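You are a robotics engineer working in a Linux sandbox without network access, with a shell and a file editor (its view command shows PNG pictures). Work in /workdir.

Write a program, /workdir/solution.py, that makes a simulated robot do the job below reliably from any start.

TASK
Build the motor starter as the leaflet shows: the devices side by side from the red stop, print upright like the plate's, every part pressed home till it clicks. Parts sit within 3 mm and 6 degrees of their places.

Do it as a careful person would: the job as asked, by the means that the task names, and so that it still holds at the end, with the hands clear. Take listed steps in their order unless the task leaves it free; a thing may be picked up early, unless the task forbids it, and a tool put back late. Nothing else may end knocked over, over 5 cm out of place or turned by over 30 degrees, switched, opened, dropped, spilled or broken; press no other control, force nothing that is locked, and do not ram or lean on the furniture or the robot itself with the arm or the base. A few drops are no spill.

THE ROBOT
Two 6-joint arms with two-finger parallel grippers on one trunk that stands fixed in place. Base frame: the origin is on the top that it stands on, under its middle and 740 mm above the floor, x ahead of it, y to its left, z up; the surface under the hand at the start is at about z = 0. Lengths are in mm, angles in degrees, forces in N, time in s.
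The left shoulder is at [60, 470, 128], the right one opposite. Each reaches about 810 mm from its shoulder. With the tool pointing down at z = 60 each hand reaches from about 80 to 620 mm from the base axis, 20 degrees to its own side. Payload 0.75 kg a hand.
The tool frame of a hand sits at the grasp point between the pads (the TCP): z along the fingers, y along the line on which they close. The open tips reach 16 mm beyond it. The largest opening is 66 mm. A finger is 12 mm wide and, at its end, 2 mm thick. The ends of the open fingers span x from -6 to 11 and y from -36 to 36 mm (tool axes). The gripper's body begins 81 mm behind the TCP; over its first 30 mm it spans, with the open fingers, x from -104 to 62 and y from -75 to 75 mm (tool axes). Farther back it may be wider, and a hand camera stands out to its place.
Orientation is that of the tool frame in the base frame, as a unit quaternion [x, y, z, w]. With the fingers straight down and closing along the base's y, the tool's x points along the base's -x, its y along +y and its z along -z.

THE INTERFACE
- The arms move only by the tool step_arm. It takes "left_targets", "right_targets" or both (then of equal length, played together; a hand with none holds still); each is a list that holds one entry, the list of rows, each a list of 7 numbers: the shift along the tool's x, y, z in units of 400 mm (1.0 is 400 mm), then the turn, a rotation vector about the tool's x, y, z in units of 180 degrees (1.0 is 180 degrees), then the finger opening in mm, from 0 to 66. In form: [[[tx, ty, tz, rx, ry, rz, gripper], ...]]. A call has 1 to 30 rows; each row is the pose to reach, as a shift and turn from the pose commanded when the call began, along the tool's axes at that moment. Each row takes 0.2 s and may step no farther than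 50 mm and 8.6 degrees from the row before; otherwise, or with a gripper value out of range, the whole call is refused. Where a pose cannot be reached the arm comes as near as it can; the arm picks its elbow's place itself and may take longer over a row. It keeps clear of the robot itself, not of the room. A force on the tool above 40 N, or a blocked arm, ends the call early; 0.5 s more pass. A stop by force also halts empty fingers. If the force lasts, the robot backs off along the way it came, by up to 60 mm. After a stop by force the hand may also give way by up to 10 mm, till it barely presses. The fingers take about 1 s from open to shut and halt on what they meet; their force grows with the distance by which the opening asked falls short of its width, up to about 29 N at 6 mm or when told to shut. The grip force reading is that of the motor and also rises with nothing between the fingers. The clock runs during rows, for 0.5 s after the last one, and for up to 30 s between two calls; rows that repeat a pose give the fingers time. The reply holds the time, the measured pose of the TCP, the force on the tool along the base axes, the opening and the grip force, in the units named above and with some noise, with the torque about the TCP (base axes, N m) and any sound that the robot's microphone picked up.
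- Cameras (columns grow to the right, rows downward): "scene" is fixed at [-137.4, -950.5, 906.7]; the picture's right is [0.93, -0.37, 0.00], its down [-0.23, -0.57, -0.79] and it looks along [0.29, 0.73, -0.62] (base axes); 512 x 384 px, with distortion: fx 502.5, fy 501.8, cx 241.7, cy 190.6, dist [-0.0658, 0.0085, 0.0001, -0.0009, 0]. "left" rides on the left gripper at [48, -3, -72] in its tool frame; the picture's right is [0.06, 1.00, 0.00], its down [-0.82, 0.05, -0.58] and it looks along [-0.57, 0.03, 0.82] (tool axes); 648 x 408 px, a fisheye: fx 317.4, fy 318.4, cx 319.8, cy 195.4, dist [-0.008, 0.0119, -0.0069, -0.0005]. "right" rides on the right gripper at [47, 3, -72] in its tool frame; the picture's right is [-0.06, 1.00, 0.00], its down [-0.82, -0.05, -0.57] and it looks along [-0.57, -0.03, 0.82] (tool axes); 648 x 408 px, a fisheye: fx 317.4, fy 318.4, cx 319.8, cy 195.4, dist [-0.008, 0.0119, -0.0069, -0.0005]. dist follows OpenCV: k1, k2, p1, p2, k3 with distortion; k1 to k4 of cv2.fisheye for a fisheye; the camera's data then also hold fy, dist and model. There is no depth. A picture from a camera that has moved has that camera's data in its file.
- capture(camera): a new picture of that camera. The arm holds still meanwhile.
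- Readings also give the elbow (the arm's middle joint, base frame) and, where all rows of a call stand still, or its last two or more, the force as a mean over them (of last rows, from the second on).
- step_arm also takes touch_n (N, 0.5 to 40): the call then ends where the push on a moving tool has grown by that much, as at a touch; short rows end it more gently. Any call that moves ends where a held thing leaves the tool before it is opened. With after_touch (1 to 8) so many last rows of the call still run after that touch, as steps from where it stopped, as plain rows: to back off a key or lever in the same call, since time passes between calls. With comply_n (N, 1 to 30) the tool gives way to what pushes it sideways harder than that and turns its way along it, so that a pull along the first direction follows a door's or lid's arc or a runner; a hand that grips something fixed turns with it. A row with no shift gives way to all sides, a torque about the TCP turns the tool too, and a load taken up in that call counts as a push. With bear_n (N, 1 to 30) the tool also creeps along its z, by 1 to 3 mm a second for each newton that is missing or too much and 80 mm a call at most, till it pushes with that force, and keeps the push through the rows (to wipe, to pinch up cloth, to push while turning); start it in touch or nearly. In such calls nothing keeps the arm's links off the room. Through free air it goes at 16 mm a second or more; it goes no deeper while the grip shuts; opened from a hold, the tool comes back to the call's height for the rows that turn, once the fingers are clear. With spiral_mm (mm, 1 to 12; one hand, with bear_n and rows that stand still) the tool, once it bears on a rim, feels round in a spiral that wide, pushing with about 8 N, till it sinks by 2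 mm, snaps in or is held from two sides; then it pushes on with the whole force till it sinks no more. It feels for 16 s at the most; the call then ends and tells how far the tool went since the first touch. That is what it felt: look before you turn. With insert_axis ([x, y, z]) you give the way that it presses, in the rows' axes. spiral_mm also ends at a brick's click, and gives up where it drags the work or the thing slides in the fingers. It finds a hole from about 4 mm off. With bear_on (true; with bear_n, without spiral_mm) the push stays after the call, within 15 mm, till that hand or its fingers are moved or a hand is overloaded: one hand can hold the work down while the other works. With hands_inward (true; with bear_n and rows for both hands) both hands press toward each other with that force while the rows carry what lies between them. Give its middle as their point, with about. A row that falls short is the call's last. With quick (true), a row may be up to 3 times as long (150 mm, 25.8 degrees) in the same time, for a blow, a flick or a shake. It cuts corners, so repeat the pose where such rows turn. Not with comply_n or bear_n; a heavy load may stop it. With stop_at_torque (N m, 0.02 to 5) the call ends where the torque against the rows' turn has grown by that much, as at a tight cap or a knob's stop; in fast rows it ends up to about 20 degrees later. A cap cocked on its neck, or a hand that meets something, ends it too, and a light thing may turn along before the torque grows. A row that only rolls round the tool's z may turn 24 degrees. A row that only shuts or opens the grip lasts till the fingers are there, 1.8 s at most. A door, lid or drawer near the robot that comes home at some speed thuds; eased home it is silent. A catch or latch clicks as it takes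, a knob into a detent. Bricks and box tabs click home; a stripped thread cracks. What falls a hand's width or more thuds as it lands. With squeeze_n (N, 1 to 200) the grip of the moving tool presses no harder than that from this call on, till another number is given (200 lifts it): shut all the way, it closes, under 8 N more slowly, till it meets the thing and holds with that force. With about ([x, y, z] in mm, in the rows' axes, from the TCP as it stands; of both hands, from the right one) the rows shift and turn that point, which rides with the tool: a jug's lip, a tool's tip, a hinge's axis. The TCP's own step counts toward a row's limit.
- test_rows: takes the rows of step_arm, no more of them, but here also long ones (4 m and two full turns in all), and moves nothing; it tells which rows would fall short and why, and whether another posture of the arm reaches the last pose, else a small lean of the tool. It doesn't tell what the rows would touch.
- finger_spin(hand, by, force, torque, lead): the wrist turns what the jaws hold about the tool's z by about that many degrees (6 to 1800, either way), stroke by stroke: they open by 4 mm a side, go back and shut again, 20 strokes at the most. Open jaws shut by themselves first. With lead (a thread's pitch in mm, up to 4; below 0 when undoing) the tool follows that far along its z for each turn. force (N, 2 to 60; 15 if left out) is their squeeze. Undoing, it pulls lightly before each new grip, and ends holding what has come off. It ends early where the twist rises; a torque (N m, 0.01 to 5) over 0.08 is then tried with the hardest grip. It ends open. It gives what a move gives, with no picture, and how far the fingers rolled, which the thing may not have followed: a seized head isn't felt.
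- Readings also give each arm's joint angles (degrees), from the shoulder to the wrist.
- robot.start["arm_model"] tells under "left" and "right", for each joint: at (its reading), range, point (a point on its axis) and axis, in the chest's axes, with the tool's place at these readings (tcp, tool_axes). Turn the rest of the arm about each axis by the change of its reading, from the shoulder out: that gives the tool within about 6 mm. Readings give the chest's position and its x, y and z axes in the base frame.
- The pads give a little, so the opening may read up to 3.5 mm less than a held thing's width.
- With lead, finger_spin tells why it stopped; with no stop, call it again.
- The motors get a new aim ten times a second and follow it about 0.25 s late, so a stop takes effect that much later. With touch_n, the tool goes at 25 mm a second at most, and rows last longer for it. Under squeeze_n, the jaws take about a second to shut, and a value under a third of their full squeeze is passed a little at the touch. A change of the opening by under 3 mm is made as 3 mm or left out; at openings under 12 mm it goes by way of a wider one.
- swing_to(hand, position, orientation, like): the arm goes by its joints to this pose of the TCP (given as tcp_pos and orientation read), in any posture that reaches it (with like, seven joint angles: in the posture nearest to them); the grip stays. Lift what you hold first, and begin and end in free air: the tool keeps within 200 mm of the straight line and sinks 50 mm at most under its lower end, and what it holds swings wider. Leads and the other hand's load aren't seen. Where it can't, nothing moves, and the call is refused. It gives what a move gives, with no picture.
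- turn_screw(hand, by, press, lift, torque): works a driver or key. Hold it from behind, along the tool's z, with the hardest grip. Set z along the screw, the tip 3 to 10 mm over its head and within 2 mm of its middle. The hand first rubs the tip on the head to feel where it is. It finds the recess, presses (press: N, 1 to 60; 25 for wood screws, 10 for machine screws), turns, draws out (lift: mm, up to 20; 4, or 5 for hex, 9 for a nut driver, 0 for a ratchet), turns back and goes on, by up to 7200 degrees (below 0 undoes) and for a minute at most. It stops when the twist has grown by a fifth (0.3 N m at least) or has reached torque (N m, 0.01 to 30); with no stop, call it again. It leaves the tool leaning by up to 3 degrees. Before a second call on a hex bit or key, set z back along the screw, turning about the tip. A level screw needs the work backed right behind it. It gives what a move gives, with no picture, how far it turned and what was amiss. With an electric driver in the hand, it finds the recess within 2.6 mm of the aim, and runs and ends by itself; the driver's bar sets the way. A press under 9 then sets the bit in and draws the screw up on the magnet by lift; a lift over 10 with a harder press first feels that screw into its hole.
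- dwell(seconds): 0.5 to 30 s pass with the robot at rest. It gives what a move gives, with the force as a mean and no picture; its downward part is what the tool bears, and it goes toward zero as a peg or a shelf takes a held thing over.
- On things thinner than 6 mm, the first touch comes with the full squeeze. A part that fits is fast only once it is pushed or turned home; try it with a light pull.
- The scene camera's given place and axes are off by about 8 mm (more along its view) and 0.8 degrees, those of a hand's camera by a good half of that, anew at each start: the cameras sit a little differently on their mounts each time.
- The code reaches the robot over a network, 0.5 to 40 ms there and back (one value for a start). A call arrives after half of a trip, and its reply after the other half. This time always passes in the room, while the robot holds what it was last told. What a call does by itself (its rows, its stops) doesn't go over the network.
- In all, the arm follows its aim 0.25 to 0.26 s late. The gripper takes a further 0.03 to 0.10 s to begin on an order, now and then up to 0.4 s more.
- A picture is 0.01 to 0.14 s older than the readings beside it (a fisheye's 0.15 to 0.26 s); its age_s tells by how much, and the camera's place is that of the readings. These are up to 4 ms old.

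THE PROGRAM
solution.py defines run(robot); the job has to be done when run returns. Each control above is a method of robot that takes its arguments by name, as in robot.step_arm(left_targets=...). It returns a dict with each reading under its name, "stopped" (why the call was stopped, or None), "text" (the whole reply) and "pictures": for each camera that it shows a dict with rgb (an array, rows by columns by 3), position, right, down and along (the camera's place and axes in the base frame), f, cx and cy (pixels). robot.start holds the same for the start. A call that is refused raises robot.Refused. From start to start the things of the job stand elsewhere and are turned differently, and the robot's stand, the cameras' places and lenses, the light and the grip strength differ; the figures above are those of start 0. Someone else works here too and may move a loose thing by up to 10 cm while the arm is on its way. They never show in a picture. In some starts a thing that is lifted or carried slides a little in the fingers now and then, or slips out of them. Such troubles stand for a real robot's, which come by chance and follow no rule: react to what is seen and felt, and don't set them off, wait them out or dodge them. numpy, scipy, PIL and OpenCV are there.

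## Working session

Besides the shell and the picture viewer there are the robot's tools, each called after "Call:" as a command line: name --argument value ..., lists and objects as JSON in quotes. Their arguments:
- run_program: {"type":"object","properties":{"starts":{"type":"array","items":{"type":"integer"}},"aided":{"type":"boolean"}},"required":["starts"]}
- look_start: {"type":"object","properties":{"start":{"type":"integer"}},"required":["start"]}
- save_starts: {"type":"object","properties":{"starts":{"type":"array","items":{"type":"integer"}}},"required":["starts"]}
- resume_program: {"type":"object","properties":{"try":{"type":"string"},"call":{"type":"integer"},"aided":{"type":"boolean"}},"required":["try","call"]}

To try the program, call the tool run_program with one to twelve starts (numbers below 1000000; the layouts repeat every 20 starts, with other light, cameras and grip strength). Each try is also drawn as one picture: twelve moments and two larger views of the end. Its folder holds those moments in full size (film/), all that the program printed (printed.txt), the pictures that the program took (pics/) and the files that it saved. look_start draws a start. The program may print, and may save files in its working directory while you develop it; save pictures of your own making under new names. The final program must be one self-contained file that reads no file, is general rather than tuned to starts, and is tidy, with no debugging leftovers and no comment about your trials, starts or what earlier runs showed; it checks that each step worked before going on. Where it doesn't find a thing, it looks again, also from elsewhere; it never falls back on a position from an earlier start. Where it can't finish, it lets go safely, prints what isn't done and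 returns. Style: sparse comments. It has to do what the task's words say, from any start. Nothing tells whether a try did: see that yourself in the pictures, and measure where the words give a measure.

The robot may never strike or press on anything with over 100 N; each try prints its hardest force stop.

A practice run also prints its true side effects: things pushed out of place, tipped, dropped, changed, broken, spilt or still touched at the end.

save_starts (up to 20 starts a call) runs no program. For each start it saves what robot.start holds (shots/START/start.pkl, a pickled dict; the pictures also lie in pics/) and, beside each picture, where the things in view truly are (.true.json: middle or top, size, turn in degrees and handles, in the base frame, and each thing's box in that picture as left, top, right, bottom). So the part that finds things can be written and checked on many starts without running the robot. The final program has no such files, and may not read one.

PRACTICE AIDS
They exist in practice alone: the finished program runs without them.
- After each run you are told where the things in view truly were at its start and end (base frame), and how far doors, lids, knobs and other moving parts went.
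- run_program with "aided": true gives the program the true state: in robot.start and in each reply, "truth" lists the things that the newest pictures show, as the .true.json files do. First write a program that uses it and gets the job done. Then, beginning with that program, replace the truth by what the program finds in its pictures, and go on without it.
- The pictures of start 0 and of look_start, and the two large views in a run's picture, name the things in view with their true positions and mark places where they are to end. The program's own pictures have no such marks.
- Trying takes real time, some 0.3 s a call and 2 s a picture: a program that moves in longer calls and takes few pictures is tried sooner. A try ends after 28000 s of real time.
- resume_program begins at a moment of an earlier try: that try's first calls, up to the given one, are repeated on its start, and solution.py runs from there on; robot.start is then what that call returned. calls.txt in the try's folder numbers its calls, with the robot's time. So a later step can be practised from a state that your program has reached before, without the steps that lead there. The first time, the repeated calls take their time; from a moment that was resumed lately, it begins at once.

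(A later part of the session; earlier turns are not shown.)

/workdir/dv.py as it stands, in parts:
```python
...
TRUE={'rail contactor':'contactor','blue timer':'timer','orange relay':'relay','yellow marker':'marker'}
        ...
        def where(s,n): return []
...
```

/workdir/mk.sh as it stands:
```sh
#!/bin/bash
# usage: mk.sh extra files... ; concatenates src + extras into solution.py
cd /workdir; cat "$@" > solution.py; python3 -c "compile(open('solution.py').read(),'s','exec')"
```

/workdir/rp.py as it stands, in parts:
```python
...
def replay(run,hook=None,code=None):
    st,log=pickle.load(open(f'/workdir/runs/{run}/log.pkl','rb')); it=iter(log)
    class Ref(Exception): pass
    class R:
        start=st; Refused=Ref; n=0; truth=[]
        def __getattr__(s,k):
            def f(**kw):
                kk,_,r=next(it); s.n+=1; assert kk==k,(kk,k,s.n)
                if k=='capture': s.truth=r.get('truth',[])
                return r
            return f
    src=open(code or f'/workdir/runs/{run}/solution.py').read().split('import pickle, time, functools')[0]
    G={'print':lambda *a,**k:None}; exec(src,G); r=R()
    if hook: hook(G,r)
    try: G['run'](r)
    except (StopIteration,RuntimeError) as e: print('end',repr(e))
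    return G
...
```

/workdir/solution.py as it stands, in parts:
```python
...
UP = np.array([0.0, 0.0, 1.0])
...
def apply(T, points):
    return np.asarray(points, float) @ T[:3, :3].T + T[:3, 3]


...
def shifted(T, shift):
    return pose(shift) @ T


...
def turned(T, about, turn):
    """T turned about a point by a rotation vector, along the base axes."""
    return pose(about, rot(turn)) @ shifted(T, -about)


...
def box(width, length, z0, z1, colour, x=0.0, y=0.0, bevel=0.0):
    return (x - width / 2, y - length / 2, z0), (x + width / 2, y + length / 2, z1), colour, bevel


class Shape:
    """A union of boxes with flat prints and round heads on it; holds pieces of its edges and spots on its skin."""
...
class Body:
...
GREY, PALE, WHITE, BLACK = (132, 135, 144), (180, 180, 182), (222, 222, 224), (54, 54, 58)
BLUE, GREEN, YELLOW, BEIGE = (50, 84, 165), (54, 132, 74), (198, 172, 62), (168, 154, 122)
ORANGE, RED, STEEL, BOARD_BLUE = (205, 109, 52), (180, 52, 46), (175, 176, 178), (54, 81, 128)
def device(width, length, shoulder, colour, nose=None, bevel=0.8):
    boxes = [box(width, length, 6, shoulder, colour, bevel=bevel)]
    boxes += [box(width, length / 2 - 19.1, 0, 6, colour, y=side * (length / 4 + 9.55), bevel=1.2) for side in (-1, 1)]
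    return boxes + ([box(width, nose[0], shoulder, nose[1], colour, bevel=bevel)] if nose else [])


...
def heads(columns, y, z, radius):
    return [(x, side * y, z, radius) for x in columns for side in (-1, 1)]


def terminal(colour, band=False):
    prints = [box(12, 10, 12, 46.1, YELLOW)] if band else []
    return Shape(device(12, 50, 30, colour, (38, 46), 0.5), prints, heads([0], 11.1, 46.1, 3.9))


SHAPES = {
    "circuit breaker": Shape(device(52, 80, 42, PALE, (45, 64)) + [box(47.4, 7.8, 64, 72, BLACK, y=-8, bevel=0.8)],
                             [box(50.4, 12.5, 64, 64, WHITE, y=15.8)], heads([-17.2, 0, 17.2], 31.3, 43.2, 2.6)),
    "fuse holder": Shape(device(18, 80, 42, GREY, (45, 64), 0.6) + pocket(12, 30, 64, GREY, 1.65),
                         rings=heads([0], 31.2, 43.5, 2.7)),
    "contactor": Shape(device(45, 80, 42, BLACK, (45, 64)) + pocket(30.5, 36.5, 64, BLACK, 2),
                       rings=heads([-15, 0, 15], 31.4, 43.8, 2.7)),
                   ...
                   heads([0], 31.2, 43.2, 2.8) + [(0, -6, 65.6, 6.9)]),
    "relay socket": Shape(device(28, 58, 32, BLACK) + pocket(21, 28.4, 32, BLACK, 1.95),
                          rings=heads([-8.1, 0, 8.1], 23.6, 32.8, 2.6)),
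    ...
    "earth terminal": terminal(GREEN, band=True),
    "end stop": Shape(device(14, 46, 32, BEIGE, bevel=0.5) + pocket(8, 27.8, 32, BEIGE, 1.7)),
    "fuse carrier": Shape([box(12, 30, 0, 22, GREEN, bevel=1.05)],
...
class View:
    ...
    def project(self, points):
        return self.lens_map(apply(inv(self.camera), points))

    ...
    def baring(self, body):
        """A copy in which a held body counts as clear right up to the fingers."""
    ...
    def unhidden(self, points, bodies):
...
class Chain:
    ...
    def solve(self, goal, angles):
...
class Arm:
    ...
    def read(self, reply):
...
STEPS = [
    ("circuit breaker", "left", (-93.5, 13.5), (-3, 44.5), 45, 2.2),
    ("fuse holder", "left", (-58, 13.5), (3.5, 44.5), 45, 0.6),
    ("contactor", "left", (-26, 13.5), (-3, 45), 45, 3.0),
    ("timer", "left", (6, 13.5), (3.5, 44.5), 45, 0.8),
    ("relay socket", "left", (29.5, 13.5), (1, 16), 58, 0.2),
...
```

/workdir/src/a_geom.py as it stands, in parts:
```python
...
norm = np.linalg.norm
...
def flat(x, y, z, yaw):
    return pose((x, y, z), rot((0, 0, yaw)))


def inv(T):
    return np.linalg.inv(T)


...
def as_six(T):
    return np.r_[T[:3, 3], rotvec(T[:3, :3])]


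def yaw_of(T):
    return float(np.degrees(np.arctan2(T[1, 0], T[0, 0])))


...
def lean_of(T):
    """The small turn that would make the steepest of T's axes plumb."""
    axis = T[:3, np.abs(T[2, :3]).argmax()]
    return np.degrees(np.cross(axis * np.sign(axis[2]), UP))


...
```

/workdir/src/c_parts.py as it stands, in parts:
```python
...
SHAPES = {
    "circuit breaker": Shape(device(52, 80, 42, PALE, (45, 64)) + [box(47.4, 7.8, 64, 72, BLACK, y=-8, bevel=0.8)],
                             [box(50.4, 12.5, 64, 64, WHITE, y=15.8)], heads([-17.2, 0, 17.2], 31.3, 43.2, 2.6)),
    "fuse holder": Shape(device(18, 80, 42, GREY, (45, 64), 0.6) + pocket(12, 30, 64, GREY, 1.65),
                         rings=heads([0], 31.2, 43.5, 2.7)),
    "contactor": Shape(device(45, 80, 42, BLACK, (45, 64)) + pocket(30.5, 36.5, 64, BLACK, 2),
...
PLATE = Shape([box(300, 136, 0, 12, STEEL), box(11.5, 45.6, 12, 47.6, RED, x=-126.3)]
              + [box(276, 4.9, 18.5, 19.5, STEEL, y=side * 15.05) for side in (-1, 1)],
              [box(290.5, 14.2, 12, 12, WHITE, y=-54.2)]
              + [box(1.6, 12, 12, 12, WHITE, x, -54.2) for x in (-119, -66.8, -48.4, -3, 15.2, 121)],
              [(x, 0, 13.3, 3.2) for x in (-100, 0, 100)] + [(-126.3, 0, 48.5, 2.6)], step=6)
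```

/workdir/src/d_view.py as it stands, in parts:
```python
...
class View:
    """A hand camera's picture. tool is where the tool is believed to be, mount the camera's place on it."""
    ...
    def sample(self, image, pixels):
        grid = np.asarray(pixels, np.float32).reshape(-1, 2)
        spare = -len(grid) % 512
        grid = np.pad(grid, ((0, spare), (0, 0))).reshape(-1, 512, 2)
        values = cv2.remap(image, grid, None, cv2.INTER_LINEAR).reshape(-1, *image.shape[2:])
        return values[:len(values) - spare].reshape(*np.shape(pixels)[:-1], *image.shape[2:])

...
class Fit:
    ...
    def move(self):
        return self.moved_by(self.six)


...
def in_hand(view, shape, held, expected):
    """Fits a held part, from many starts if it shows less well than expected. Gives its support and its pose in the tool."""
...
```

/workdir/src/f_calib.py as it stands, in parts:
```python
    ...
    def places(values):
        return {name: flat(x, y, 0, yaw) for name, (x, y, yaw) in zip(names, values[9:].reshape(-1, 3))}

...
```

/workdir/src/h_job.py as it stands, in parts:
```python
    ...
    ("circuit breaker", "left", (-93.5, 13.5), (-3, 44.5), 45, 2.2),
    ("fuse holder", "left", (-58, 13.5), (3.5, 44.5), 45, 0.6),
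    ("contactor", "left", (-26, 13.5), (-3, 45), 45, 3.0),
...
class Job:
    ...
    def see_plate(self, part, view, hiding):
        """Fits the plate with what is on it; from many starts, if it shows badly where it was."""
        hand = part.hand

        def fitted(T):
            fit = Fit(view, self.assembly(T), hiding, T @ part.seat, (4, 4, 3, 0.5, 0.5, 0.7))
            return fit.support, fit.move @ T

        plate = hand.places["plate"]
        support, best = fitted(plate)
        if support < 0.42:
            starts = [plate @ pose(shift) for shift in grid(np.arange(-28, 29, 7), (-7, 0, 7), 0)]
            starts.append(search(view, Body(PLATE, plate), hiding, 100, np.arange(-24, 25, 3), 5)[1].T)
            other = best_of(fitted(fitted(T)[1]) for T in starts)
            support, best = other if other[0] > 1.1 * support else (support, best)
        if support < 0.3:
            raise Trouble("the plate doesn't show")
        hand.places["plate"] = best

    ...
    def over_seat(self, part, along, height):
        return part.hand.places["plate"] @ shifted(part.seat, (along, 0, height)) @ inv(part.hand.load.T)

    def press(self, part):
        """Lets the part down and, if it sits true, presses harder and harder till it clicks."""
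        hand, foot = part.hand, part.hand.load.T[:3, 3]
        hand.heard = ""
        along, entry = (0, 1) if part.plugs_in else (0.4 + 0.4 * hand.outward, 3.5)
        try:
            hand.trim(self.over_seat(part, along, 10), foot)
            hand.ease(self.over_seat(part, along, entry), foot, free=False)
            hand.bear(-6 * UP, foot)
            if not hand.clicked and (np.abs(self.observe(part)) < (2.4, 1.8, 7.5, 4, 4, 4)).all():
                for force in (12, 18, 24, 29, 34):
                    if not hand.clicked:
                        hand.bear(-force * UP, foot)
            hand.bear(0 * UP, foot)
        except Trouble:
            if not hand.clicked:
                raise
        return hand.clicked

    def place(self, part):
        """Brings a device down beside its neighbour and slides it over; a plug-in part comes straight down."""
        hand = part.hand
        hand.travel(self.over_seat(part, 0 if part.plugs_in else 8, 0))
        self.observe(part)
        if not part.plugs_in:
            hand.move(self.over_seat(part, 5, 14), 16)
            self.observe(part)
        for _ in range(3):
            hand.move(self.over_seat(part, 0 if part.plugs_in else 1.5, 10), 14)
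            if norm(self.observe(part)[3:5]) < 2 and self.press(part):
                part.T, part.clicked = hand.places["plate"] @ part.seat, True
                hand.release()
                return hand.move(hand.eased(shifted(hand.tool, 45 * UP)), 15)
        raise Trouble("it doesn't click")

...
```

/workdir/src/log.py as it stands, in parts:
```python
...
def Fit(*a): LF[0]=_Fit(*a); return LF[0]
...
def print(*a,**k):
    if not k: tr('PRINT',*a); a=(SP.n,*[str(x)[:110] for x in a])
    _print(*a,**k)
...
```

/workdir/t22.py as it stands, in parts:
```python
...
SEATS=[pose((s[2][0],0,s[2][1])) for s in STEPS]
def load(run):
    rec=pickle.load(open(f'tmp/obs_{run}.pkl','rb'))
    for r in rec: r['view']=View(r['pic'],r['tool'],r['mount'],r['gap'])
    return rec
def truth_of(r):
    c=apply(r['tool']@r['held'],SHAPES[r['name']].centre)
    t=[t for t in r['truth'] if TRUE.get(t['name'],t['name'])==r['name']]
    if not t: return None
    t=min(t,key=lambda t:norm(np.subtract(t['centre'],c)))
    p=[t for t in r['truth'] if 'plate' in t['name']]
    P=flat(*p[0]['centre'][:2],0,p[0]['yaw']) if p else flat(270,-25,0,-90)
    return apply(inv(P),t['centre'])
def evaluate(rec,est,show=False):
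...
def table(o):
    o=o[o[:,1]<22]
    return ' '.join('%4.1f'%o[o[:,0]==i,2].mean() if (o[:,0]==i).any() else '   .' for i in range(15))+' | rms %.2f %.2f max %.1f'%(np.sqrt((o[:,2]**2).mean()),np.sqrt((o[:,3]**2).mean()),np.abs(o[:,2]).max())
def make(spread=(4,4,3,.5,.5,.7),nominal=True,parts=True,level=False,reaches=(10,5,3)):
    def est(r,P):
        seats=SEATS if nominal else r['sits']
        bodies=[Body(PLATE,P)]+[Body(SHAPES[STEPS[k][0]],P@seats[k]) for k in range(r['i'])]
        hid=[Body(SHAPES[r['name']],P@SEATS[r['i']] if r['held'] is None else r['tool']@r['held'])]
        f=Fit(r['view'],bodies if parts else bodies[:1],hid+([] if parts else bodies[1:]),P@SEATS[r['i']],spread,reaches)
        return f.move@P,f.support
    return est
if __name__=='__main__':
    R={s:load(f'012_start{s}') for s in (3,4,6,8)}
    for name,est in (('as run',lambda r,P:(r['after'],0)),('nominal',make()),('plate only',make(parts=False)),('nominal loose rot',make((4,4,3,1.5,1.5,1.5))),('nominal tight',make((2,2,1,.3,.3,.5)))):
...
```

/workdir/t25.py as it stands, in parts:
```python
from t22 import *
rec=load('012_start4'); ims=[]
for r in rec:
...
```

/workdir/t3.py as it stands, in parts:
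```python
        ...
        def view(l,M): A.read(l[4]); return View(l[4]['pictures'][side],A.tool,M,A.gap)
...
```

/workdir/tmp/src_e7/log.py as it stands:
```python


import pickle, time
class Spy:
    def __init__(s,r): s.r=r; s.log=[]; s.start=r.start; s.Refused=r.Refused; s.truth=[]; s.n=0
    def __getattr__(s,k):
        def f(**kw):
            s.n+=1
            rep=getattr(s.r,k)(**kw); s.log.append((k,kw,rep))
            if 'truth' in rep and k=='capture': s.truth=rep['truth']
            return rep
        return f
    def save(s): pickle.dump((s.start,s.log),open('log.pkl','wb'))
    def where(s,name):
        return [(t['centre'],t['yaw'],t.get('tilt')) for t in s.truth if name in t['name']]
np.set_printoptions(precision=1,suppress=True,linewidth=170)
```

View /workdir/tmp/v.png

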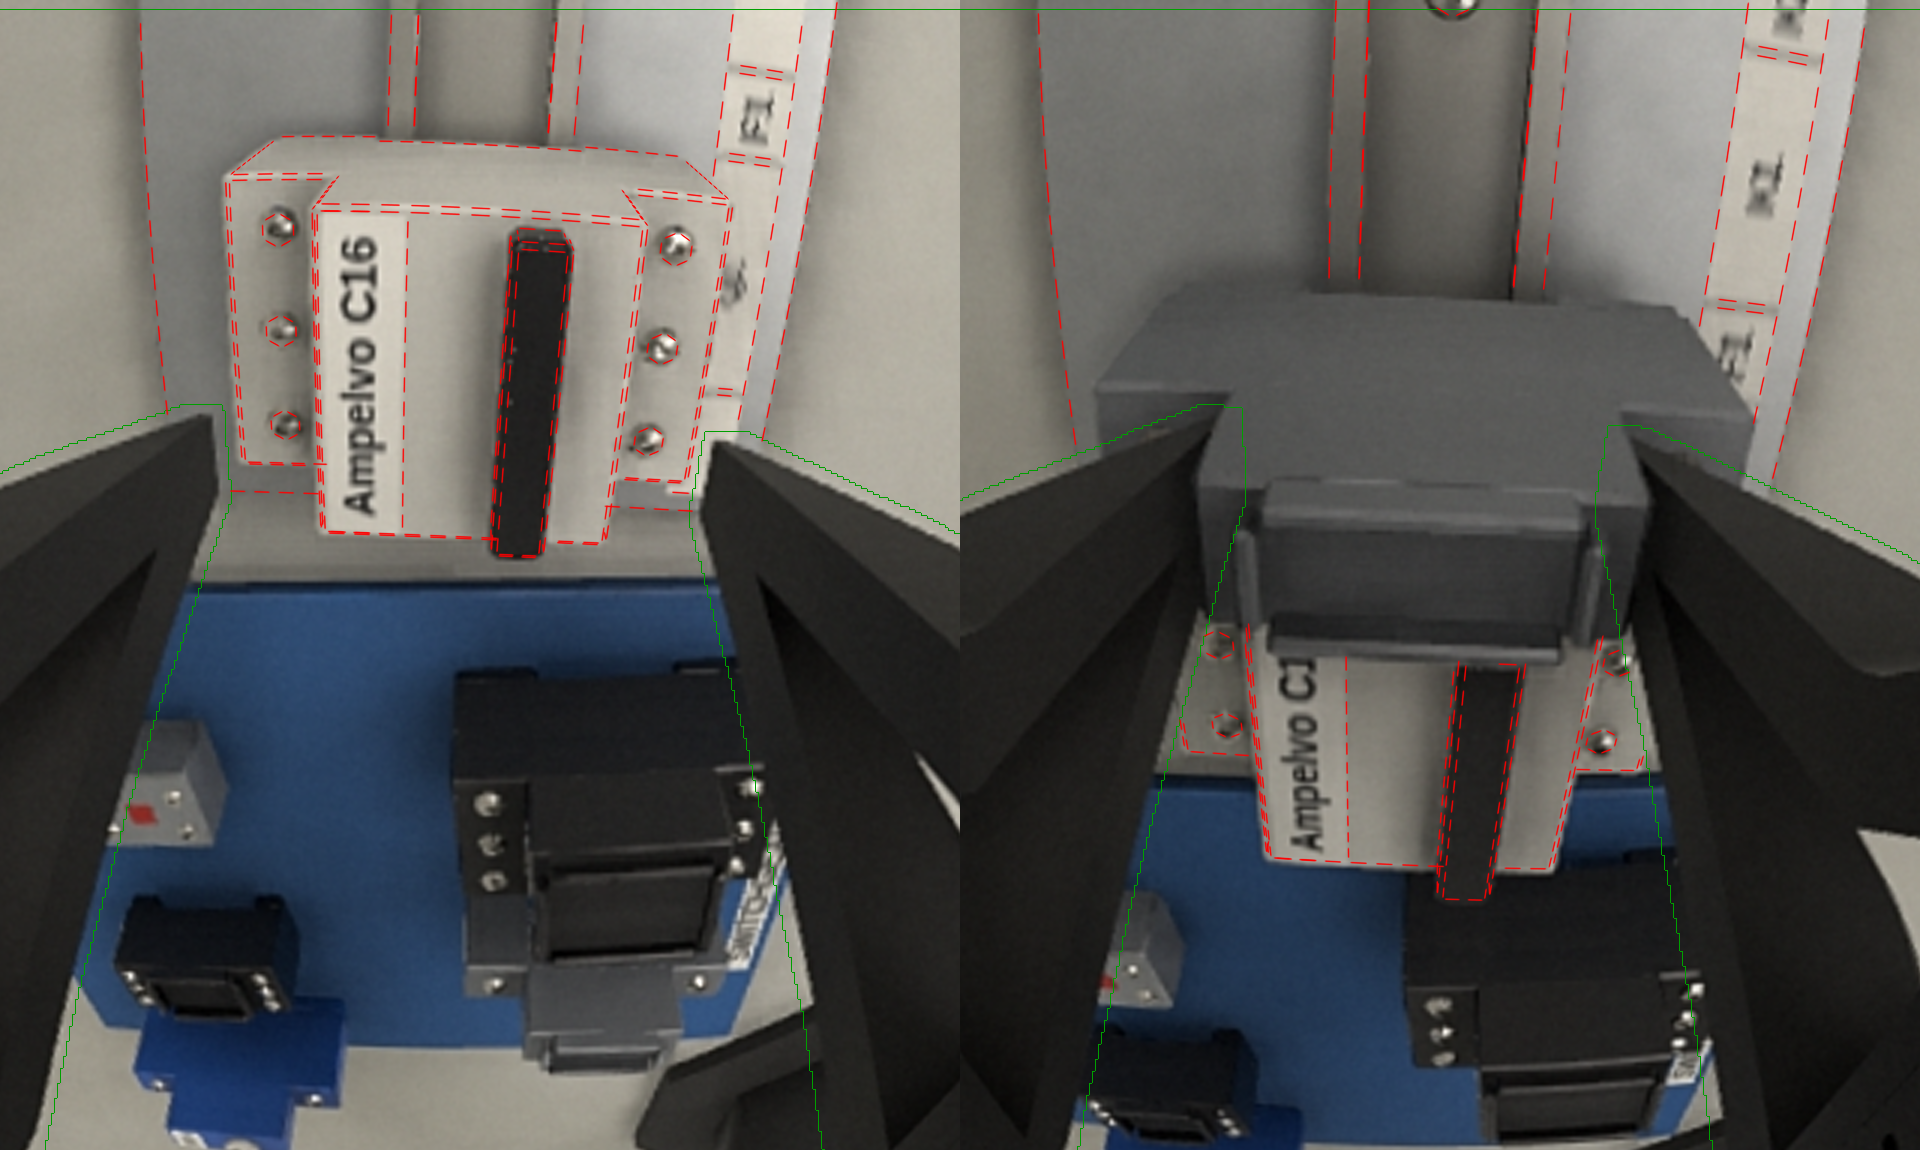

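```bash
cd /workdir; for s in 3 4 6; do OMP_NUM_THREADS=1 python3 rp.py 013_start$s & done; wait; cat > t26.py <<'E'
from t22 import *
import t22
PW=[0.5]
def edge_peaks(self, ends, reach):
    p=PW[0]
    if getattr(self,'pw',None)!=p:
        self.pw=p; self.light=cv2.GaussianBlur((self.rgb.astype(np.float32)+10)**p,(0,0),0.7)
    along = ends[:, 1] - ends[:, 0]
    normal = along[:, ::-1] * (-1, 1) / norm(along, axis=1)[:, None]
    offsets = np.arange(-reach - 2, reach + 3)
    spots = ends[:, None, 0] + np.linspace(0.1, 0.9, 5)[:, None] * along[:, None]
    grid = spots[:, :, None] + offsets[:, None] * normal[:, None, None]
    profile = self.sample(self.light, grid).mean(1)
    def st(profile):
        slope = (profile[:, 2:] - profile[:, :-2]) / 2
        grey = slope.mean(2)
        return np.sqrt(grey ** 2 + ((slope - grey[..., None]) ** 2).sum(2))
    strength=st(profile); w=st(16*np.maximum(profile,0)**(0.5/p))[:,1:-1]
    left, middle, right = strength[:, :-2], strength[:, 1:-1], strength[:, 2:]
    peak = (middle > left) & (middle >= right) & (self.sample(self.clear, grid[:, 2, 2:-2]) > 0.5)
    place = offsets[2:-2] + np.clip((left - right) / np.minimum(2 * (left - 2 * middle + right), -1e-6), -1, 1)
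    return normal, place, np.where(peak, w ** 2 / (w ** 2 + 9), 0)
View.edge_peaks=edge_peaks
R={s:load(f'012_start{s}') for s in (4,6,8)}
for rec in R.values():
    for r in rec: r['held0']=r['held']
for p in (0.5,1,2.2):
    PW[0]=p; print('power',p)
    for rec in R.values():
        for r in rec:
            if r['held'] is not None: r['hs'],r['held']=in_hand(r['view'],SHAPES[r['name']],r['held0'],0)
    print(' in-hand support',np.mean([r['hs'] for rec in R.values() for r in rec if r['held'] is not None]))
    for nm,est in (('all',make()),('plate',make(parts=False))):
        o=np.vstack([evaluate(rec,est) for rec in R.values()]); o=o[o[:,1]<22]
        for c,l in ((2,'x'),(4,'z')): print('  ',nm.ljust(5),l,' '.join('%4.1f'%o[o[:,0]==i,c].mean() for i in range(15)),'rms %.2f'%np.sqrt((o[:,c]**2).mean()),'support %.3f'%o[:,5].mean())
E
time python3 t26.py
```

```text
power 0.5
 in-hand support 0.5658930309482498
   all   x  0.6 -1.2 -1.6 -0.4 -0.4 -0.7 -0.2 -0.4 -0.7 -0.2 -0.2 -0.3  0.4  0.4 -0.3 rms 0.95 support 0.492
   all   z  1.2 -0.8  0.2 -0.8 -0.9 -0.8 -0.6 -0.6 -0.8 -0.5 -0.9 -0.4  0.3 -0.3 -0.6 rms 0.81 support 0.492
   plate x  0.6  0.4 -0.2  0.3 -0.8  0.0  0.7 -0.4 -0.5 -0.1 -0.2 -0.3  1.0  1.0 -0.2 rms 0.96 support 0.583
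   plate z  1.2 -0.0  0.8 -0.5 -0.6 -0.4 -0.4 -0.4 -0.5 -0.3 -0.3  0.7  1.4  0.7 -0.1 rms 0.72 support 0.583
power 1
 in-hand support 0.5611642733100469
   all   x  0.6 -1.2 -1.6 -0.4 -0.4 -0.8 -0.3 -0.5 -0.7 -0.2 -0.3 -0.2  0.1  0.3 -0.5 rms 0.96 support 0.491
   all   z  1.1 -0.8  0.3 -0.9 -0.8 -1.0 -0.7 -0.7 -0.8 -0.6 -1.1 -0.4  0.1 -0.4 -1.2 rms 0.87 support 0.491
   plate x  0.6  0.4 -0.1  0.2 -0.6  0.3  0.7 -0.5 -0.4 -0.1 -0.3 -0.3  0.8  1.0 -0.5 rms 0.92 support 0.581
   plate z  1.1 -0.0  0.8 -0.6 -0.5 -0.6 -0.5 -0.5 -0.5 -0.4 -0.5  0.7  1.2  0.7 -0.7 rms 0.74 support 0.581
power 2.2
 in-hand support 0.5368829047697775
   all   x  0.5 -1.0 -1.3 -0.3 -0.4 -0.6 -0.4 -0.7 -0.7 -0.3 -0.5 -0.1 -0.2 -0.0 -1.1 rms 0.92 support 0.480
   all   z  1.0 -0.8  0.4 -1.1 -0.6 -1.1 -1.0 -0.9 -0.9 -0.7 -1.5 -0.4 -0.3 -0.9 -2.1 rms 1.03 support 0.480
   plate x  0.5  0.3 -0.0  0.2  0.8  0.5  0.1 -0.6 -0.4 -0.1 -0.3 -0.4  0.7  0.8 -0.9 rms 0.78 support 0.572
   plate z  1.0 -0.1  0.9 -0.8 -0.3 -0.9 -0.7 -0.7 -0.6 -0.5 -0.8  0.8  0.9  0.3 -1.8 rms 0.87 support 0.572Traceback (most recent call last):
  File "/workdir/rp.py", line 30, in <module>
    if __name__=='__main__': dump(sys.argv[1])
                             ~~~~^^^^^^^^^^^^^
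  File "/workdir/rp.py", line 29, in dump
    replay(run,hook); pickle.dump(rec,open(f'/workdir/tmp/obs_{run}.pkl','wb')); print(run,len(rec))
    ~~~~~~^^^^^^^^^^
  File "/workdir/rp.py", line 16, in replay
    try: G['run'](r)
         ~~~~~~~~^^^
  File "<string>", line 1251, in run
  File "<string>", line 1235, in build
  File "<string>", line 1224, in mount
  File "<string>", line 1178, in place
  File "<string>", line 1149, in observe
  File "/workdir/rp.py", line 26, in see
    held=h.load.T.copy() if h.load else None,plate=h.places['plate'].copy(),truth=r.truth,seat=part.seat.copy(),sits=[p.sits.copy() for p in self.parts],force=h.force))
                                                                                                                      ^^^^^^
AttributeError: 'Part' object has no attribute 'sits'. Did you mean: 'sides'?
Traceback (most recent call last):
  File "/workdir/rp.py", line 30, in <module>
    if __name__=='__main__': dump(sys.argv[1])
                             ~~~~^^^^^^^^^^^^^
  File "/workdir/rp.py", line 29, in dump
    replay(run,hook); pickle.dump(rec,open(f'/workdir/tmp/obs_{run}.pkl','wb')); print(run,len(rec))
    ~~~~~~^^^^^^^^^^
  File "/workdir/rp.py", line 16, in replay
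    try: G['run'](r)
         ~~~~~~~~^^^
  File "<string>", line 1251, in run
  File "<string>", line 1235, in build
  File "<string>", line 1224, in mount
  File "<string>", line 1178, in place
  File "<string>", line 1149, in observe
  File "/workdir/rp.py", line 26, in see
    held=h.load.T.copy() if h.load else None,plate=h.places['plate'].copy(),truth=r.truth,seat=part.seat.copy(),sits=[p.sits.copy() for p in self.parts],force=h.force))
                                                                                                                      ^^^^^^
AttributeError: 'Part' object has no attribute 'sits'. Did you mean: 'sides'?
Traceback (most recent call last):
  File "/workdir/rp.py", line 30, in <module>
    if __name__=='__main__': dump(sys.argv[1])
                             ~~~~^^^^^^^^^^^^^
  File "/workdir/rp.py", line 29, in dump
    replay(run,hook); pickle.dump(rec,open(f'/workdir/tmp/obs_{run}.pkl','wb')); print(run,len(rec))
    ~~~~~~^^^^^^^^^^
  File "/workdir/rp.py", line 16, in replay
    try: G['run'](r)
         ~~~~~~~~^^^
  File "<string>", line 1251, in run
  File "<string>", line 1235, in build
  File "<string>", line 1224, in mount
  File "<string>", line 1178, in place
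  File "<string>", line 1149, in observe
  File "/workdir/rp.py", line 26, in see
    held=h.load.T.copy() if h.load else None,plate=h.places['plate'].copy(),truth=r.truth,seat=part.seat.copy(),sits=[p.sits.copy() for p in self.parts],force=h.force))
                                                                                                                      ^^^^^^
AttributeError: 'Part' object has no attribute 'sits'. Did you mean: 'sides'?

real	0m44.784s
user	0m41.531s
sys	0m2.899s
```

```bash
cd /workdir; sed -i 's/sits=\[p.sits.copy() for p in self.parts\],//' rp.py; python3 - <<'E'
s=open('/workdir/rp.py').read()
s=s.replace("src=open(code or f'/workdir/runs/{run}/solution.py').read().split('import pickle, time, functools')[0]","full=open(code or f'/workdir/runs/{run}/solution.py').read(); src=full.split('import pickle, time, functools')[0]\n    if 'ONLY=None' in full: src+=full[full.index('ONLY=None'):full.index('_run=run')]+'\\n'.join(l for l in full.splitlines() if l.startswith('ONLY='))")
open('/workdir/rp.py','w').write(s)
E
for s in 3 4 6; do OMP_NUM_THREADS=1 python3 rp.py 013_start$s & done; wait
cat > t27.py <<'E'
from t22 import *
import re
DEF={
'circuit breaker':'Shape(device(52, 80, 42, PALE, (45, 64), 0.8) + [box(47.4, 7.8, 64, 72, BLACK, y=-8, bevel=0.8)], [box(50.4, 12.5, 64, 64, WHITE, y=15.8)], heads([-17.2, 0, 17.2], 31.3, 43.2, 2.6))',
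}
# named parameters
M={
'circuit breaker':(dict(w=52,l=80,s=42,nl=45,nt=64,b=.8,tw=47.4,tl=7.8,tt=72,ty=-8,pw=50.4,pl=12.5,py=15.8,hx=17.2,hy=31.3,hz=1.2,hr=2.6),
 lambda p:Shape(device(p.w,p.l,p.s,PALE,(p.nl,p.nt),p.b)+[box(p.tw,p.tl,p.nt,p.tt,BLACK,y=p.ty,bevel=p.b)],[box(p.pw,p.pl,p.nt,p.nt,WHITE,y=p.py)],heads([-p.hx,0,p.hx],p.hy,p.s+p.hz,p.hr))),
'fuse holder':(dict(w=18,l=80,s=42,nl=45,nt=64,b=.6,kw=12,kl=30,ky=1.65,kh=4,kt=2.35,hy=31.2,hz=1.5,hr=2.7),
 lambda p:Shape(device(p.w,p.l,p.s,GREY,(p.nl,p.nt),p.b)+pk(p,p.nt,GREY),rings=heads([0],p.hy,p.s+p.hz,p.hr))),
'contactor':(dict(w=45,l=80,s=42,nl=45,nt=64,b=.8,kw=30.5,kl=36.5,ky=2,kh=4,kt=2.35,hx=15,hy=31.4,hz=1.8,hr=2.7),
 lambda p:Shape(device(p.w,p.l,p.s,BLACK,(p.nl,p.nt),p.b)+pk(p,p.nt,BLACK),rings=heads([-p.hx,0,p.hx],p.hy,p.s+p.hz,p.hr))),
'timer':(dict(w=18,l=80,s=42,nl=45,nt=64,b=.8,pw=15.2,pl=11.3,py=15.2,hy=31.2,hz=1.2,hr=2.8,ny=-6,nz=1.6,nr=6.9),
 lambda p:Shape(device(p.w,p.l,p.s,BLUE,(p.nl,p.nt),p.b),[box(p.pw,p.pl,p.nt,p.nt,WHITE,y=p.py)],heads([0],p.hy,p.s+p.hz,p.hr)+[(0,p.ny,p.nt+p.nz,p.nr)])),
'relay socket':(dict(w=28,l=58,s=32,b=.8,kw=21,kl=28.4,ky=1.95,kh=4,kt=2.35,hx=8.1,hy=23.6,hz=.8,hr=2.6),
 lambda p:Shape(device(p.w,p.l,p.s,BLACK,None,p.b)+pk(p,p.s,BLACK),rings=heads([-p.hx,0,p.hx],p.hy,p.s+p.hz,p.hr))),
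'terminal':(dict(w=12,l=50,s=30,nl=38,nt=46,b=.5,hy=11.1,hz=.1,hr=3.9),
 lambda p:Shape(device(p.w,p.l,p.s,GREY,(p.nl,p.nt),p.b),[],heads([0],p.hy,p.nt+p.hz,p.hr))),
'end stop':(dict(w=14,l=46,s=32,b=.5,kw=8,kl=27.8,ky=1.7,kh=4,kt=2.35),
 lambda p:Shape(device(p.w,p.l,p.s,BEIGE,None,p.b)+pk(p,p.s,BEIGE))),
'plate':(dict(w=300,l=136,sw=11.5,sl=45.6,st=47.6,sx=-126.3,rw=276,rl=4.9,rt=19.5,ry=15.05,pw=290.5,pl=14.2,py=-54.2,t0=-119,t1=-66.8,t2=-48.4,t3=-3,t4=15.2,t5=121,tw=1.6,hx=100,hz=13.3,hr=3.2),
 lambda p:Shape([box(p.w,p.l,0,12,STEEL),box(p.sw,p.sl,12,p.st,RED,x=p.sx)]+[box(p.rw,p.rl,p.rt-1,p.rt,STEEL,y=s*p.ry) for s in (-1,1)],
  [box(p.pw,p.pl,12,12,WHITE,y=p.py)]+[box(p.tw,12,12,12,WHITE,x,p.py) for x in (p.t0,p.t1,p.t2,p.t3,p.t4,p.t5)],[(x,0,p.hz,p.hr) for x in (-p.hx,0,p.hx)]+[(p.sx,0,p.st+.9,2.6)],step=6)),
}
def pk(p,f,c): return [w for s in (-1,1) for w in (box(p.kt,p.kl,f,f+p.kh,c,x=s*(p.kw/2+p.ky)),box(p.kw,p.kt,f,f+p.kh,c,y=s*(p.kl/2+p.ky)))]
key=lambda n:'terminal' if 'terminal' in n else n
IDX=[(n,k) for n in M for k in M[n][0]]; V0=np.array([M[n][0][k] for n,k in IDX],float); V=V0.copy()
def build(V):
    out={}
    for n in M:
        ii=[i for i,a in enumerate(IDX) if a[0]==n]; mk=lambda V:M[n][1](types.SimpleNamespace(**{IDX[i][1]:V[i] for i in ii}))
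        S=mk(V+1e-3*np.sin(np.arange(len(V)))); D=[]
        for i in ii:
            W=V+1e-3*np.sin(np.arange(len(V))); W[i]+=1e-5; S2=mk(W)
            D.append((S2.edges-S.edges).mean(1)/1e-5 if S2.edges.shape==S.edges.shape else np.zeros((len(S.edges),3)))
        out[n]=(S,ii,np.clip(np.array(D),-3,3))
    return out
def rows(view,items,others,pivot,B):
    R=[];J=[];W=[];K=[]
    bodies=[Body(B[n][0],T) for n,T in items]
    for n,T in items:
        S,ii,D=B[n]; e=apply(T,S.edges); ends=view.project(e); L=norm(ends[:,1]-ends[:,0],axis=1)
        ok=L>1.5; ok[ok]=view.unhidden(e[ok].mean(1),bodies+others)
        if ok.sum()<3: continue
        m=e[ok].mean(1); nrm,pl,w=view.edge_peaks(ends[ok],3); w*=np.minimum(L[ok]/6,1)[:,None]**.5
        bel=w*np.exp(-.5*(pl/1.0)**2); tr=bel.sum(1)/(bel.sum(1)+.25); pull=(bel*pl).sum(1)/(bel.sum(1)+1e-9)
        base=view.project(m); g=np.stack([((view.project(m+.01*a)-base)*nrm).sum(1)/.01 for a in np.eye(3)],1)
        k=np.zeros((len(m),len(V))); k[:,ii]=np.einsum('pei,ei->ep',D[:,ok]@T[:3,:3].T,g)
        J.append(np.c_[g,np.radians(np.cross(m-pivot,g))]);K.append(k);R.append(pull);W.append(tr)
    return [np.concatenate(a) for a in (J,K,R,W)]
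data=[]
for run in ('012_start4','012_start6','012_start8','013_start3','013_start4','013_start6'):
    for j,r in enumerate(load(run)):
        if r['held'] is not None and j%2: continue
        P,_=make()(r,r['after']); n=min(r['i']+(r['held'] is None),11)
        bad={1} if n==2 else {3} if (n>=4 and run in('012_start6','013_start3','013_start4','013_start6')) else set()
        if 3 in bad: bad|={4}
        items=[('plate',np.eye(4))]+[(key(STEPS[k][0]),shifted(SEATS[k],-.5*UP)) for k in range(n) if k not in bad]
        hid=[Body(SHAPES[STEPS[k][0]],P@SEATS[k]) for k in range(r['i']+(r['held'] is None)) if k in bad or k>10]
        if r['held'] is not None: hid.append(Body(SHAPES[r['name']],r['tool']@r['held']))
        data.append([r['view'],items,hid,P,(P@SEATS[r['i']])[:3,3],np.array([4,4,4,1,1,1.])])
        if r['held'] is not None and key(r['name']) in M:
            T=r['tool']@r['held']; data.append([r['view'].baring(Body(SHAPES[r['name']],T)),[(key(r['name']),np.eye(4))],[],T,r['tool'][:3,3],np.array([4,4,4,2,2,2.])])
        r['view'].hues=None
print(len(data))
for it in range(7):
    B=build(V); A=np.diag(np.full(len(V),1/.25**2)); b=A@(V0-V); keep=[]; tot=[]
    for d in data:
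        v,items,hid,P,pv,sp=d
        J,K,R,W=rows(v,[(n,P@T) for n,T in items],hid,pv,B); W=W/1.5**2; tot.append(W.mean())
        H=(J.T*W)@J+np.diag(1/sp**2); C=(J.T*W)@K; g=(J.T*W)@R
        A+=(K.T*W)@K-C.T@np.linalg.solve(H,C); b+=(K.T*W)@R-C.T@np.linalg.solve(H,g); keep.append((H,C,g))
    dV=np.linalg.solve(A,b)*1.3*(it>0); V+=dV
    for d,(H,C,g) in zip(data,keep):
        six=np.linalg.solve(H,g-C@dV); d[3]=shifted(turned(d[3],d[4],six[3:]),six[:3])
    print(it,np.mean(tot),np.abs(dV).max())
for n in M: print(n,' '.join('%s %.1f(%+.1f)'%(k,V[i],V[i]-V0[i]) for i,(m,k) in enumerate(IDX) if m==n))
E
time python3 t27.py
```

```text
013_start4 25
013_start3 27
013_start6 25
249
0 0.2860970036769203 0.0
1 0.2880501148731553 0.8404931736455016
2 0.29347790155895004 0.27799290386053443
3 0.2954718676572382 0.26879839166429037
4 0.29475143157858436 0.3924465678454147
5 0.2969342137041881 0.5380655343974542
6 0.2960950196920141 0.5521925106987511
circuit breaker w 51.6(-0.4) l 79.7(-0.3) s 41.8(-0.2) nl 44.5(-0.5) nt 64.0(-0.0) b -0.3(-1.1) tw 48.1(+0.7) tl 7.3(-0.5) tt 71.3(-0.7) ty -7.9(+0.1) pw 51.4(+1.0) pl 12.8(+0.3) py 16.1(+0.3) hx 17.6(+0.4) hy 31.4(+0.1) hz 1.7(+0.5) hr 2.7(+0.1)
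fuse holder w 19.0(+1.0) l 79.4(-0.6) s 42.1(+0.1) nl 44.1(-0.9) nt 64.4(+0.4) b 0.0(-0.6) kw 12.0(+0.0) kl 29.6(-0.4) ky 1.7(+0.0) kh 4.3(+0.3) kt 2.3(-0.0) hy 31.4(+0.2) hz 0.5(-1.0) hr 3.0(+0.3)
contactor w 45.3(+0.3) l 79.7(-0.3) s 41.8(-0.2) nl 44.3(-0.7) nt 64.2(+0.2) b 0.1(-0.7) kw 29.5(-1.0) kl 35.7(-0.8) ky 2.3(+0.3) kh 3.1(-0.9) kt 2.4(+0.0) hx 15.0(-0.0) hy 31.4(+0.0) hz 1.2(-0.6) hr 3.1(+0.4)
timer w 18.0(-0.0) l 80.0(+0.0) s 42.5(+0.5) nl 44.9(-0.1) nt 64.9(+0.9) b 0.6(-0.2) pw 15.4(+0.2) pl 11.3(+0.0) py 15.4(+0.2) hy 31.5(+0.3) hz 1.0(-0.2) hr 3.0(+0.2) ny -5.8(+0.2) nz 2.0(+0.4) nr 6.8(-0.1)
relay socket w 27.7(-0.3) l 57.9(-0.1) s 32.7(+0.7) b 0.5(-0.3) kw 20.6(-0.4) kl 28.2(-0.2) ky 2.1(+0.1) kh 3.8(-0.2) kt 2.5(+0.1) hx 8.0(-0.1) hy 23.7(+0.1) hz 0.5(-0.3) hr 2.5(-0.1)
terminal w 11.9(-0.1) l 49.8(-0.2) s 29.5(-0.5) nl 38.0(-0.0) nt 46.1(+0.1) b 0.0(-0.5) hy 11.1(-0.0) hz 0.5(+0.4) hr 3.9(-0.0)
end stop w 13.7(-0.3) l 46.1(+0.1) s 32.0(+0.0) b 0.3(-0.2) kw 8.0(-0.0) kl 27.9(+0.1) ky 1.8(+0.1) kh 4.1(+0.1) kt 2.3(-0.1)
plate w 299.7(-0.3) l 135.4(-0.6) sw 11.5(+0.0) sl 45.6(+0.0) st 47.6(+0.0) sx -126.3(+0.0) rw 276.0(-0.0) rl 4.9(+0.0) rt 19.4(-0.1) ry 15.1(+0.0) pw 290.5(+0.0) pl 14.1(-0.1) py -54.2(-0.0) t0 -119.3(-0.3) t1 -66.9(-0.1) t2 -48.6(-0.2) t3 -3.2(-0.2) t4 15.1(-0.1) t5 121.3(+0.3) tw 2.2(+0.6) hx 100.4(+0.4) hz 13.4(+0.1) hr 3.4(+0.2)
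real	0m44.024s
user	1m4.922s
sys	0m1.303s
```

```bash
cd /workdir; cat > t28.py <<'E'
from t22 import *
def tilt_of(r):
    c=apply(r['tool']@r['held'],SHAPES[r['name']].centre)
    return min([t for t in r['truth'] if TRUE.get(t['name'],t['name'])==r['name']],key=lambda t:norm(np.subtract(t['centre'],c)))['tilt']
def ev(rec,est):
    P={}; out=[]
    for r in rec:
        P.setdefault(r['side'],r['plate']); P[r['side']],sup=est(r,P[r['side']])
        if r['held'] is None: continue
        t=truth_of(r)
        if t is None: continue
        T=inv(P[r['side']])@r['tool']@r['held']; c=apply(T,SHAPES[r['name']].centre); h=T[2,3]-SEATS[r['i']][2,3]
        if h>22: continue
        tl=tilt_of(r); six=as_six(T)
        out.append((r['i'],*(c-t),six[4]-tl if tl!=1 and abs(six[3])<1 else np.nan,as_six(P[r['side']]@inv(flat(0,0,0,yaw_of(P[r['side']]))))[3],sup))
    return np.array(out)
def mk(spread,level,parts=lambda k:True,reaches=(10,5,3),twice=False):
    def est(r,P):
        pv=P@SEATS[r['i']]
        if level: P=turned(P,pv[:3,3],level*lean_of(P))
        B=[Body(SHAPES[STEPS[k][0]],P@SEATS[k]) for k in range(r['i'])]
        hid=[Body(SHAPES[r['name']],P@SEATS[r['i']] if r['held'] is None else r['tool']@r['held'])]
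        f=Fit(r['view'],[Body(PLATE,P)]+[b for k,b in enumerate(B) if parts(k)],hid+[b for k,b in enumerate(B) if not parts(k)],P@SEATS[r['i']],spread,reaches)
        return f.move@P,f.support
    return est
if __name__=='__main__':
  R=[load(s) for s in ('012_start4','012_start6','012_start8','013_start3','013_start4','013_start6')]
  for name,est in (('base',mk((4,4,3,.5,.5,.7),0)),('level .5',mk((4,4,3,.5,.5,.7),1)),('level .15',mk((4,4,3,.15,.15,.7),1)),('level .05',mk((4,4,3,.05,.05,.7),1)),('level .15 nobreaker',mk((4,4,3,.15,.15,.7),1,lambda k:k>0))):
    o=np.vstack([ev(rec,est) for rec in R]); print(name,'support %.3f'%o[:,6].mean())
    for c,l in ((1,'x'),(3,'z'),(4,'pitch'),(5,'plate')): print('  ',l.ljust(5),' '.join('%4.1f'%np.nanmean(o[o[:,0]==i,c]) for i in range(15)),'rms %.2f'%np.sqrt(np.nanmean(o[:,c]**2)))
E
time python3 t28.py 2>/dev/null
```

```text
base support 0.504
   x      0.6 -1.3 -1.8 -0.5 -0.9 -0.7 -0.2 -0.4 -0.7 -0.2 -0.2 -0.3  0.4  0.4 -0.3 rms 1.16
   z      1.1 -0.9  0.3 -1.0 -0.8 -0.8 -0.6 -0.6 -0.8 -0.5 -0.9 -0.4  0.3 -0.3 -0.6 rms 0.90
   pitch  0.2 -1.5 -0.9 -0.6 -0.3 -0.6 -0.8 -0.8 -0.7 -0.6 -0.5 -1.0 -0.7 -0.5  nan rms 0.90
   plate -0.1  1.3  1.2  0.7  0.6  0.2  0.3  0.3  0.1  0.1 -0.1  0.1  0.4  0.0  0.2 rms 0.74
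level .5 support 0.503
   x      0.6 -1.0 -1.6 -0.5 -0.9 -0.8 -0.2 -0.5 -0.7 -0.2 -0.2 -0.2  0.4  0.4 -0.3 rms 1.07
   z      1.1 -0.9  0.1 -1.1 -0.8 -0.8 -0.6 -0.6 -0.8 -0.6 -0.9 -0.4  0.2 -0.3 -0.6 rms 0.91
   pitch  0.2 -1.2 -0.6 -0.6 -0.3 -0.6 -0.8 -0.8 -0.7 -0.6 -0.6 -0.8 -0.6 -0.5  nan rms 0.76
   plate -0.0  1.0  0.9  0.6  0.5  0.2  0.2  0.3  0.1  0.1 -0.1  0.0  0.2  0.0  0.2 rms 0.60
level .15 support 0.488
   x      0.6 -0.3 -1.3 -0.6 -1.0 -0.8 -0.2 -0.5 -0.7 -0.2 -0.1 -0.2  0.5  0.4 -0.3 rms 0.98
   z      1.1 -1.0 -0.2 -1.4 -1.0 -1.0 -0.8 -0.8 -0.8 -0.6 -0.8 -0.3  0.2 -0.3 -0.7 rms 1.02
   pitch  0.1 -0.4 -0.1 -0.3 -0.1 -0.7 -0.8 -0.7 -0.6 -0.6 -0.6 -0.9 -0.4 -0.5 -2.0 rms 0.57
   plate -0.0  0.3  0.4  0.4  0.3  0.1  0.2  0.2  0.1  0.1 -0.1  0.0  0.1  0.0  0.1 rms 0.27
level .05 support 0.474
   x      0.6 -0.1 -1.4 -0.8 -1.2 -1.0 -0.4 -0.6 -0.7 -0.2 -0.0 -0.2  0.6  0.4 -0.3 rms 1.07
   z      1.1 -1.1 -0.5 -1.8 -1.3 -1.1 -1.0 -1.0 -0.9 -0.7 -0.7 -0.3  0.1 -0.3 -0.8 rms 1.20
   pitch  0.1 -0.2  0.2 -0.0  0.2 -0.7 -0.9 -0.6 -0.6 -0.5 -0.7 -0.9 -0.3 -0.4 -1.8 rms 0.53
   plate -0.0  0.0  0.1  0.1  0.1  0.0  0.0  0.0  0.0  0.0 -0.0  0.0  0.0  0.0  0.0 rms 0.05
level .15 nobreaker support 0.512
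   x      0.6  0.1 -1.0 -0.0 -0.7 -0.6 -0.1 -0.3 -0.7 -0.2 -0.1 -0.1  0.6  0.4 -0.3 rms 0.88
   z      1.1 -0.1  0.7 -1.0 -0.8 -0.7 -0.7 -0.7 -0.9 -0.6 -0.8 -0.3  0.4 -0.3 -0.7 rms 0.88
   pitch  0.1 -0.2  0.2 -0.2  0.1 -0.6 -0.8 -0.6 -0.6 -0.5 -0.6 -0.9 -0.4 -0.4 -1.9 rms 0.53
   plate -0.0 -0.0  0.1  0.3  0.2  0.0  0.1  0.1  0.0  0.0 -0.1  0.0  0.0  0.0  0.1 rms 0.15
real	0m47.563s
user	0m45.295s
sys	0m2.192s
```

```bash
cd /workdir; cat > t29.py <<'E'
from t28 import *
R=[[r for r in load(s) if r['i']<3] for s in ('012_start4','012_start6','012_start8','013_start3')]
for rec in R:
    for r in rec: r['held0']=r['held']
for w,l,dz,b in ((52,80,0,.8),(53,80,0,.8),(54,80,0,.8),(52,80,1,.8),(53,80,1,.8),(53,81,0,.8),(52,80,0,0),(53,80,0,1.2),(53,80,.5,1.2)):
    SHAPES['circuit breaker']=Shape(device(w,l,42+dz,PALE,(45,64+dz),b)+[box(48,7.6,64+dz,72,BLACK,y=-8,bevel=.8)],[box(w-1.6,12.5,64+dz,64+dz,WHITE,y=15.9)],heads([-17.6,0,17.6],31.3,43.5+dz,2.7))
    hs=[]
    for rec in R:
        for r in rec:
            if r['held'] is not None and r['i']==0: s,r['held']=in_hand(r['view'],SHAPES[r['name']],r['held0'],0); hs.append(s)
    o=np.vstack([ev(rec,mk((4,4,3,.5,.5,.7),1)) for rec in R])
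    print(w,l,dz,b,'hand %.3f'%np.mean(hs),'sup %.3f'%o[o[:,0]==1,6].mean(),*[l+' '+' '.join('%4.1f'%np.nanmean(o[o[:,0]==i,c]) for i in range(3)) for c,l in ((1,'x'),(3,'z'),(5,'plate'))])
E
time python3 t29.py 2>/dev/null
```

```text
52 80 0 0.8 hand 0.517 sup 0.546 x  0.5 -0.8 -1.5 z  1.1 -0.8  0.2 plate -0.1  1.0  0.8
53 80 0 0.8 hand 0.483 sup 0.547 x  0.0 -1.2 -1.6 z  0.6 -0.7  0.2 plate -0.1  1.0  0.7
54 80 0 0.8 hand 0.446 sup 0.540 x -0.4 -1.5 -1.7 z  1.1 -0.7  0.2 plate -0.1  1.0  0.6
52 80 1 0.8 hand 0.501 sup 0.552 x  0.5 -1.0 -1.6 z  0.2 -0.4  0.5 plate -0.1  0.6  0.5
53 80 1 0.8 hand 0.463 sup 0.551 x  0.0 -1.6 -1.6 z -0.1 -0.4  0.5 plate -0.1  0.6  0.4
53 81 0 0.8 hand 0.487 sup 0.543 x -0.0 -1.0 -1.3 z  0.4 -0.7  0.4 plate -0.1  0.9  0.7
52 80 0 0 hand 0.500 sup 0.570 x -0.1 -0.5 -1.0 z  0.1 -0.5  0.6 plate -0.1  0.5  0.6
53 80 0 1.2 hand 0.450 sup 0.527 x  0.2 -0.9 -1.8 z  0.9 -0.7  0.1 plate -0.1  0.9  0.8
53 80 0.5 1.2 hand 0.443 sup 0.536 x  0.2 -0.9 -1.9 z  0.4 -0.5  0.3 plate -0.1  0.7  0.7
real	0m16.151s
user	0m15.819s
sys	0m0.480s
```

```bash
cd /workdir; python3 - <<'E'
p='src/h_job.py'; s=open(p).read()
s=s.replace('(3.5, 44.5)','(0, 44.5)').replace(', 13.5)',', 13.2)')
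s=s.replace("(4, 4, 3, 0.5, 0.5, 0.7))\n            return fit.support","(4, 4, 3, 0.2, 0.2, 0.7))\n            return fit.support")
s=s.replace('''        plate = hand.places["plate"]
        support, best = fitted(plate)''','''        plate = hand.places["plate"]
        plate = turned(plate, (plate @ part.seat)[:3, 3], lean_of(plate))
        support, best = fitted(plate)''')
s=s.replace('''        along, entry = (0, 1) if part.plugs_in else (0.4 + 0.4 * hand.outward, 3.5)
''','').replace("self.over_seat(part, along, 10), foot","self.over_seat(part, 0, 10), foot").replace("self.over_seat(part, along, entry)","self.over_seat(part, 0, 1.5)")
s=s.replace("0 if part.plugs_in else 1.5, 10)","0 if part.plugs_in else 1, 10)")
open(p,'w').write(s)
p='src/c_parts.py'; s=open(p).read()
s=s.replace("device(52, 80, 42, PALE, (45, 64)) + [box(47.4, 7.8, 64, 72","device(52, 80, 42, PALE, (45, 64), 0) + [box(48, 7.6, 64, 72").replace("heads([-17.2, 0, 17.2], 31.3, 43.2, 2.6)","heads([-17.6, 0, 17.6], 31.3, 43.5, 2.7)")
open(p,'w').write(s)
E
./mk.sh src/[a-h]_*.py src/log.py
```

```text
(no output)
```

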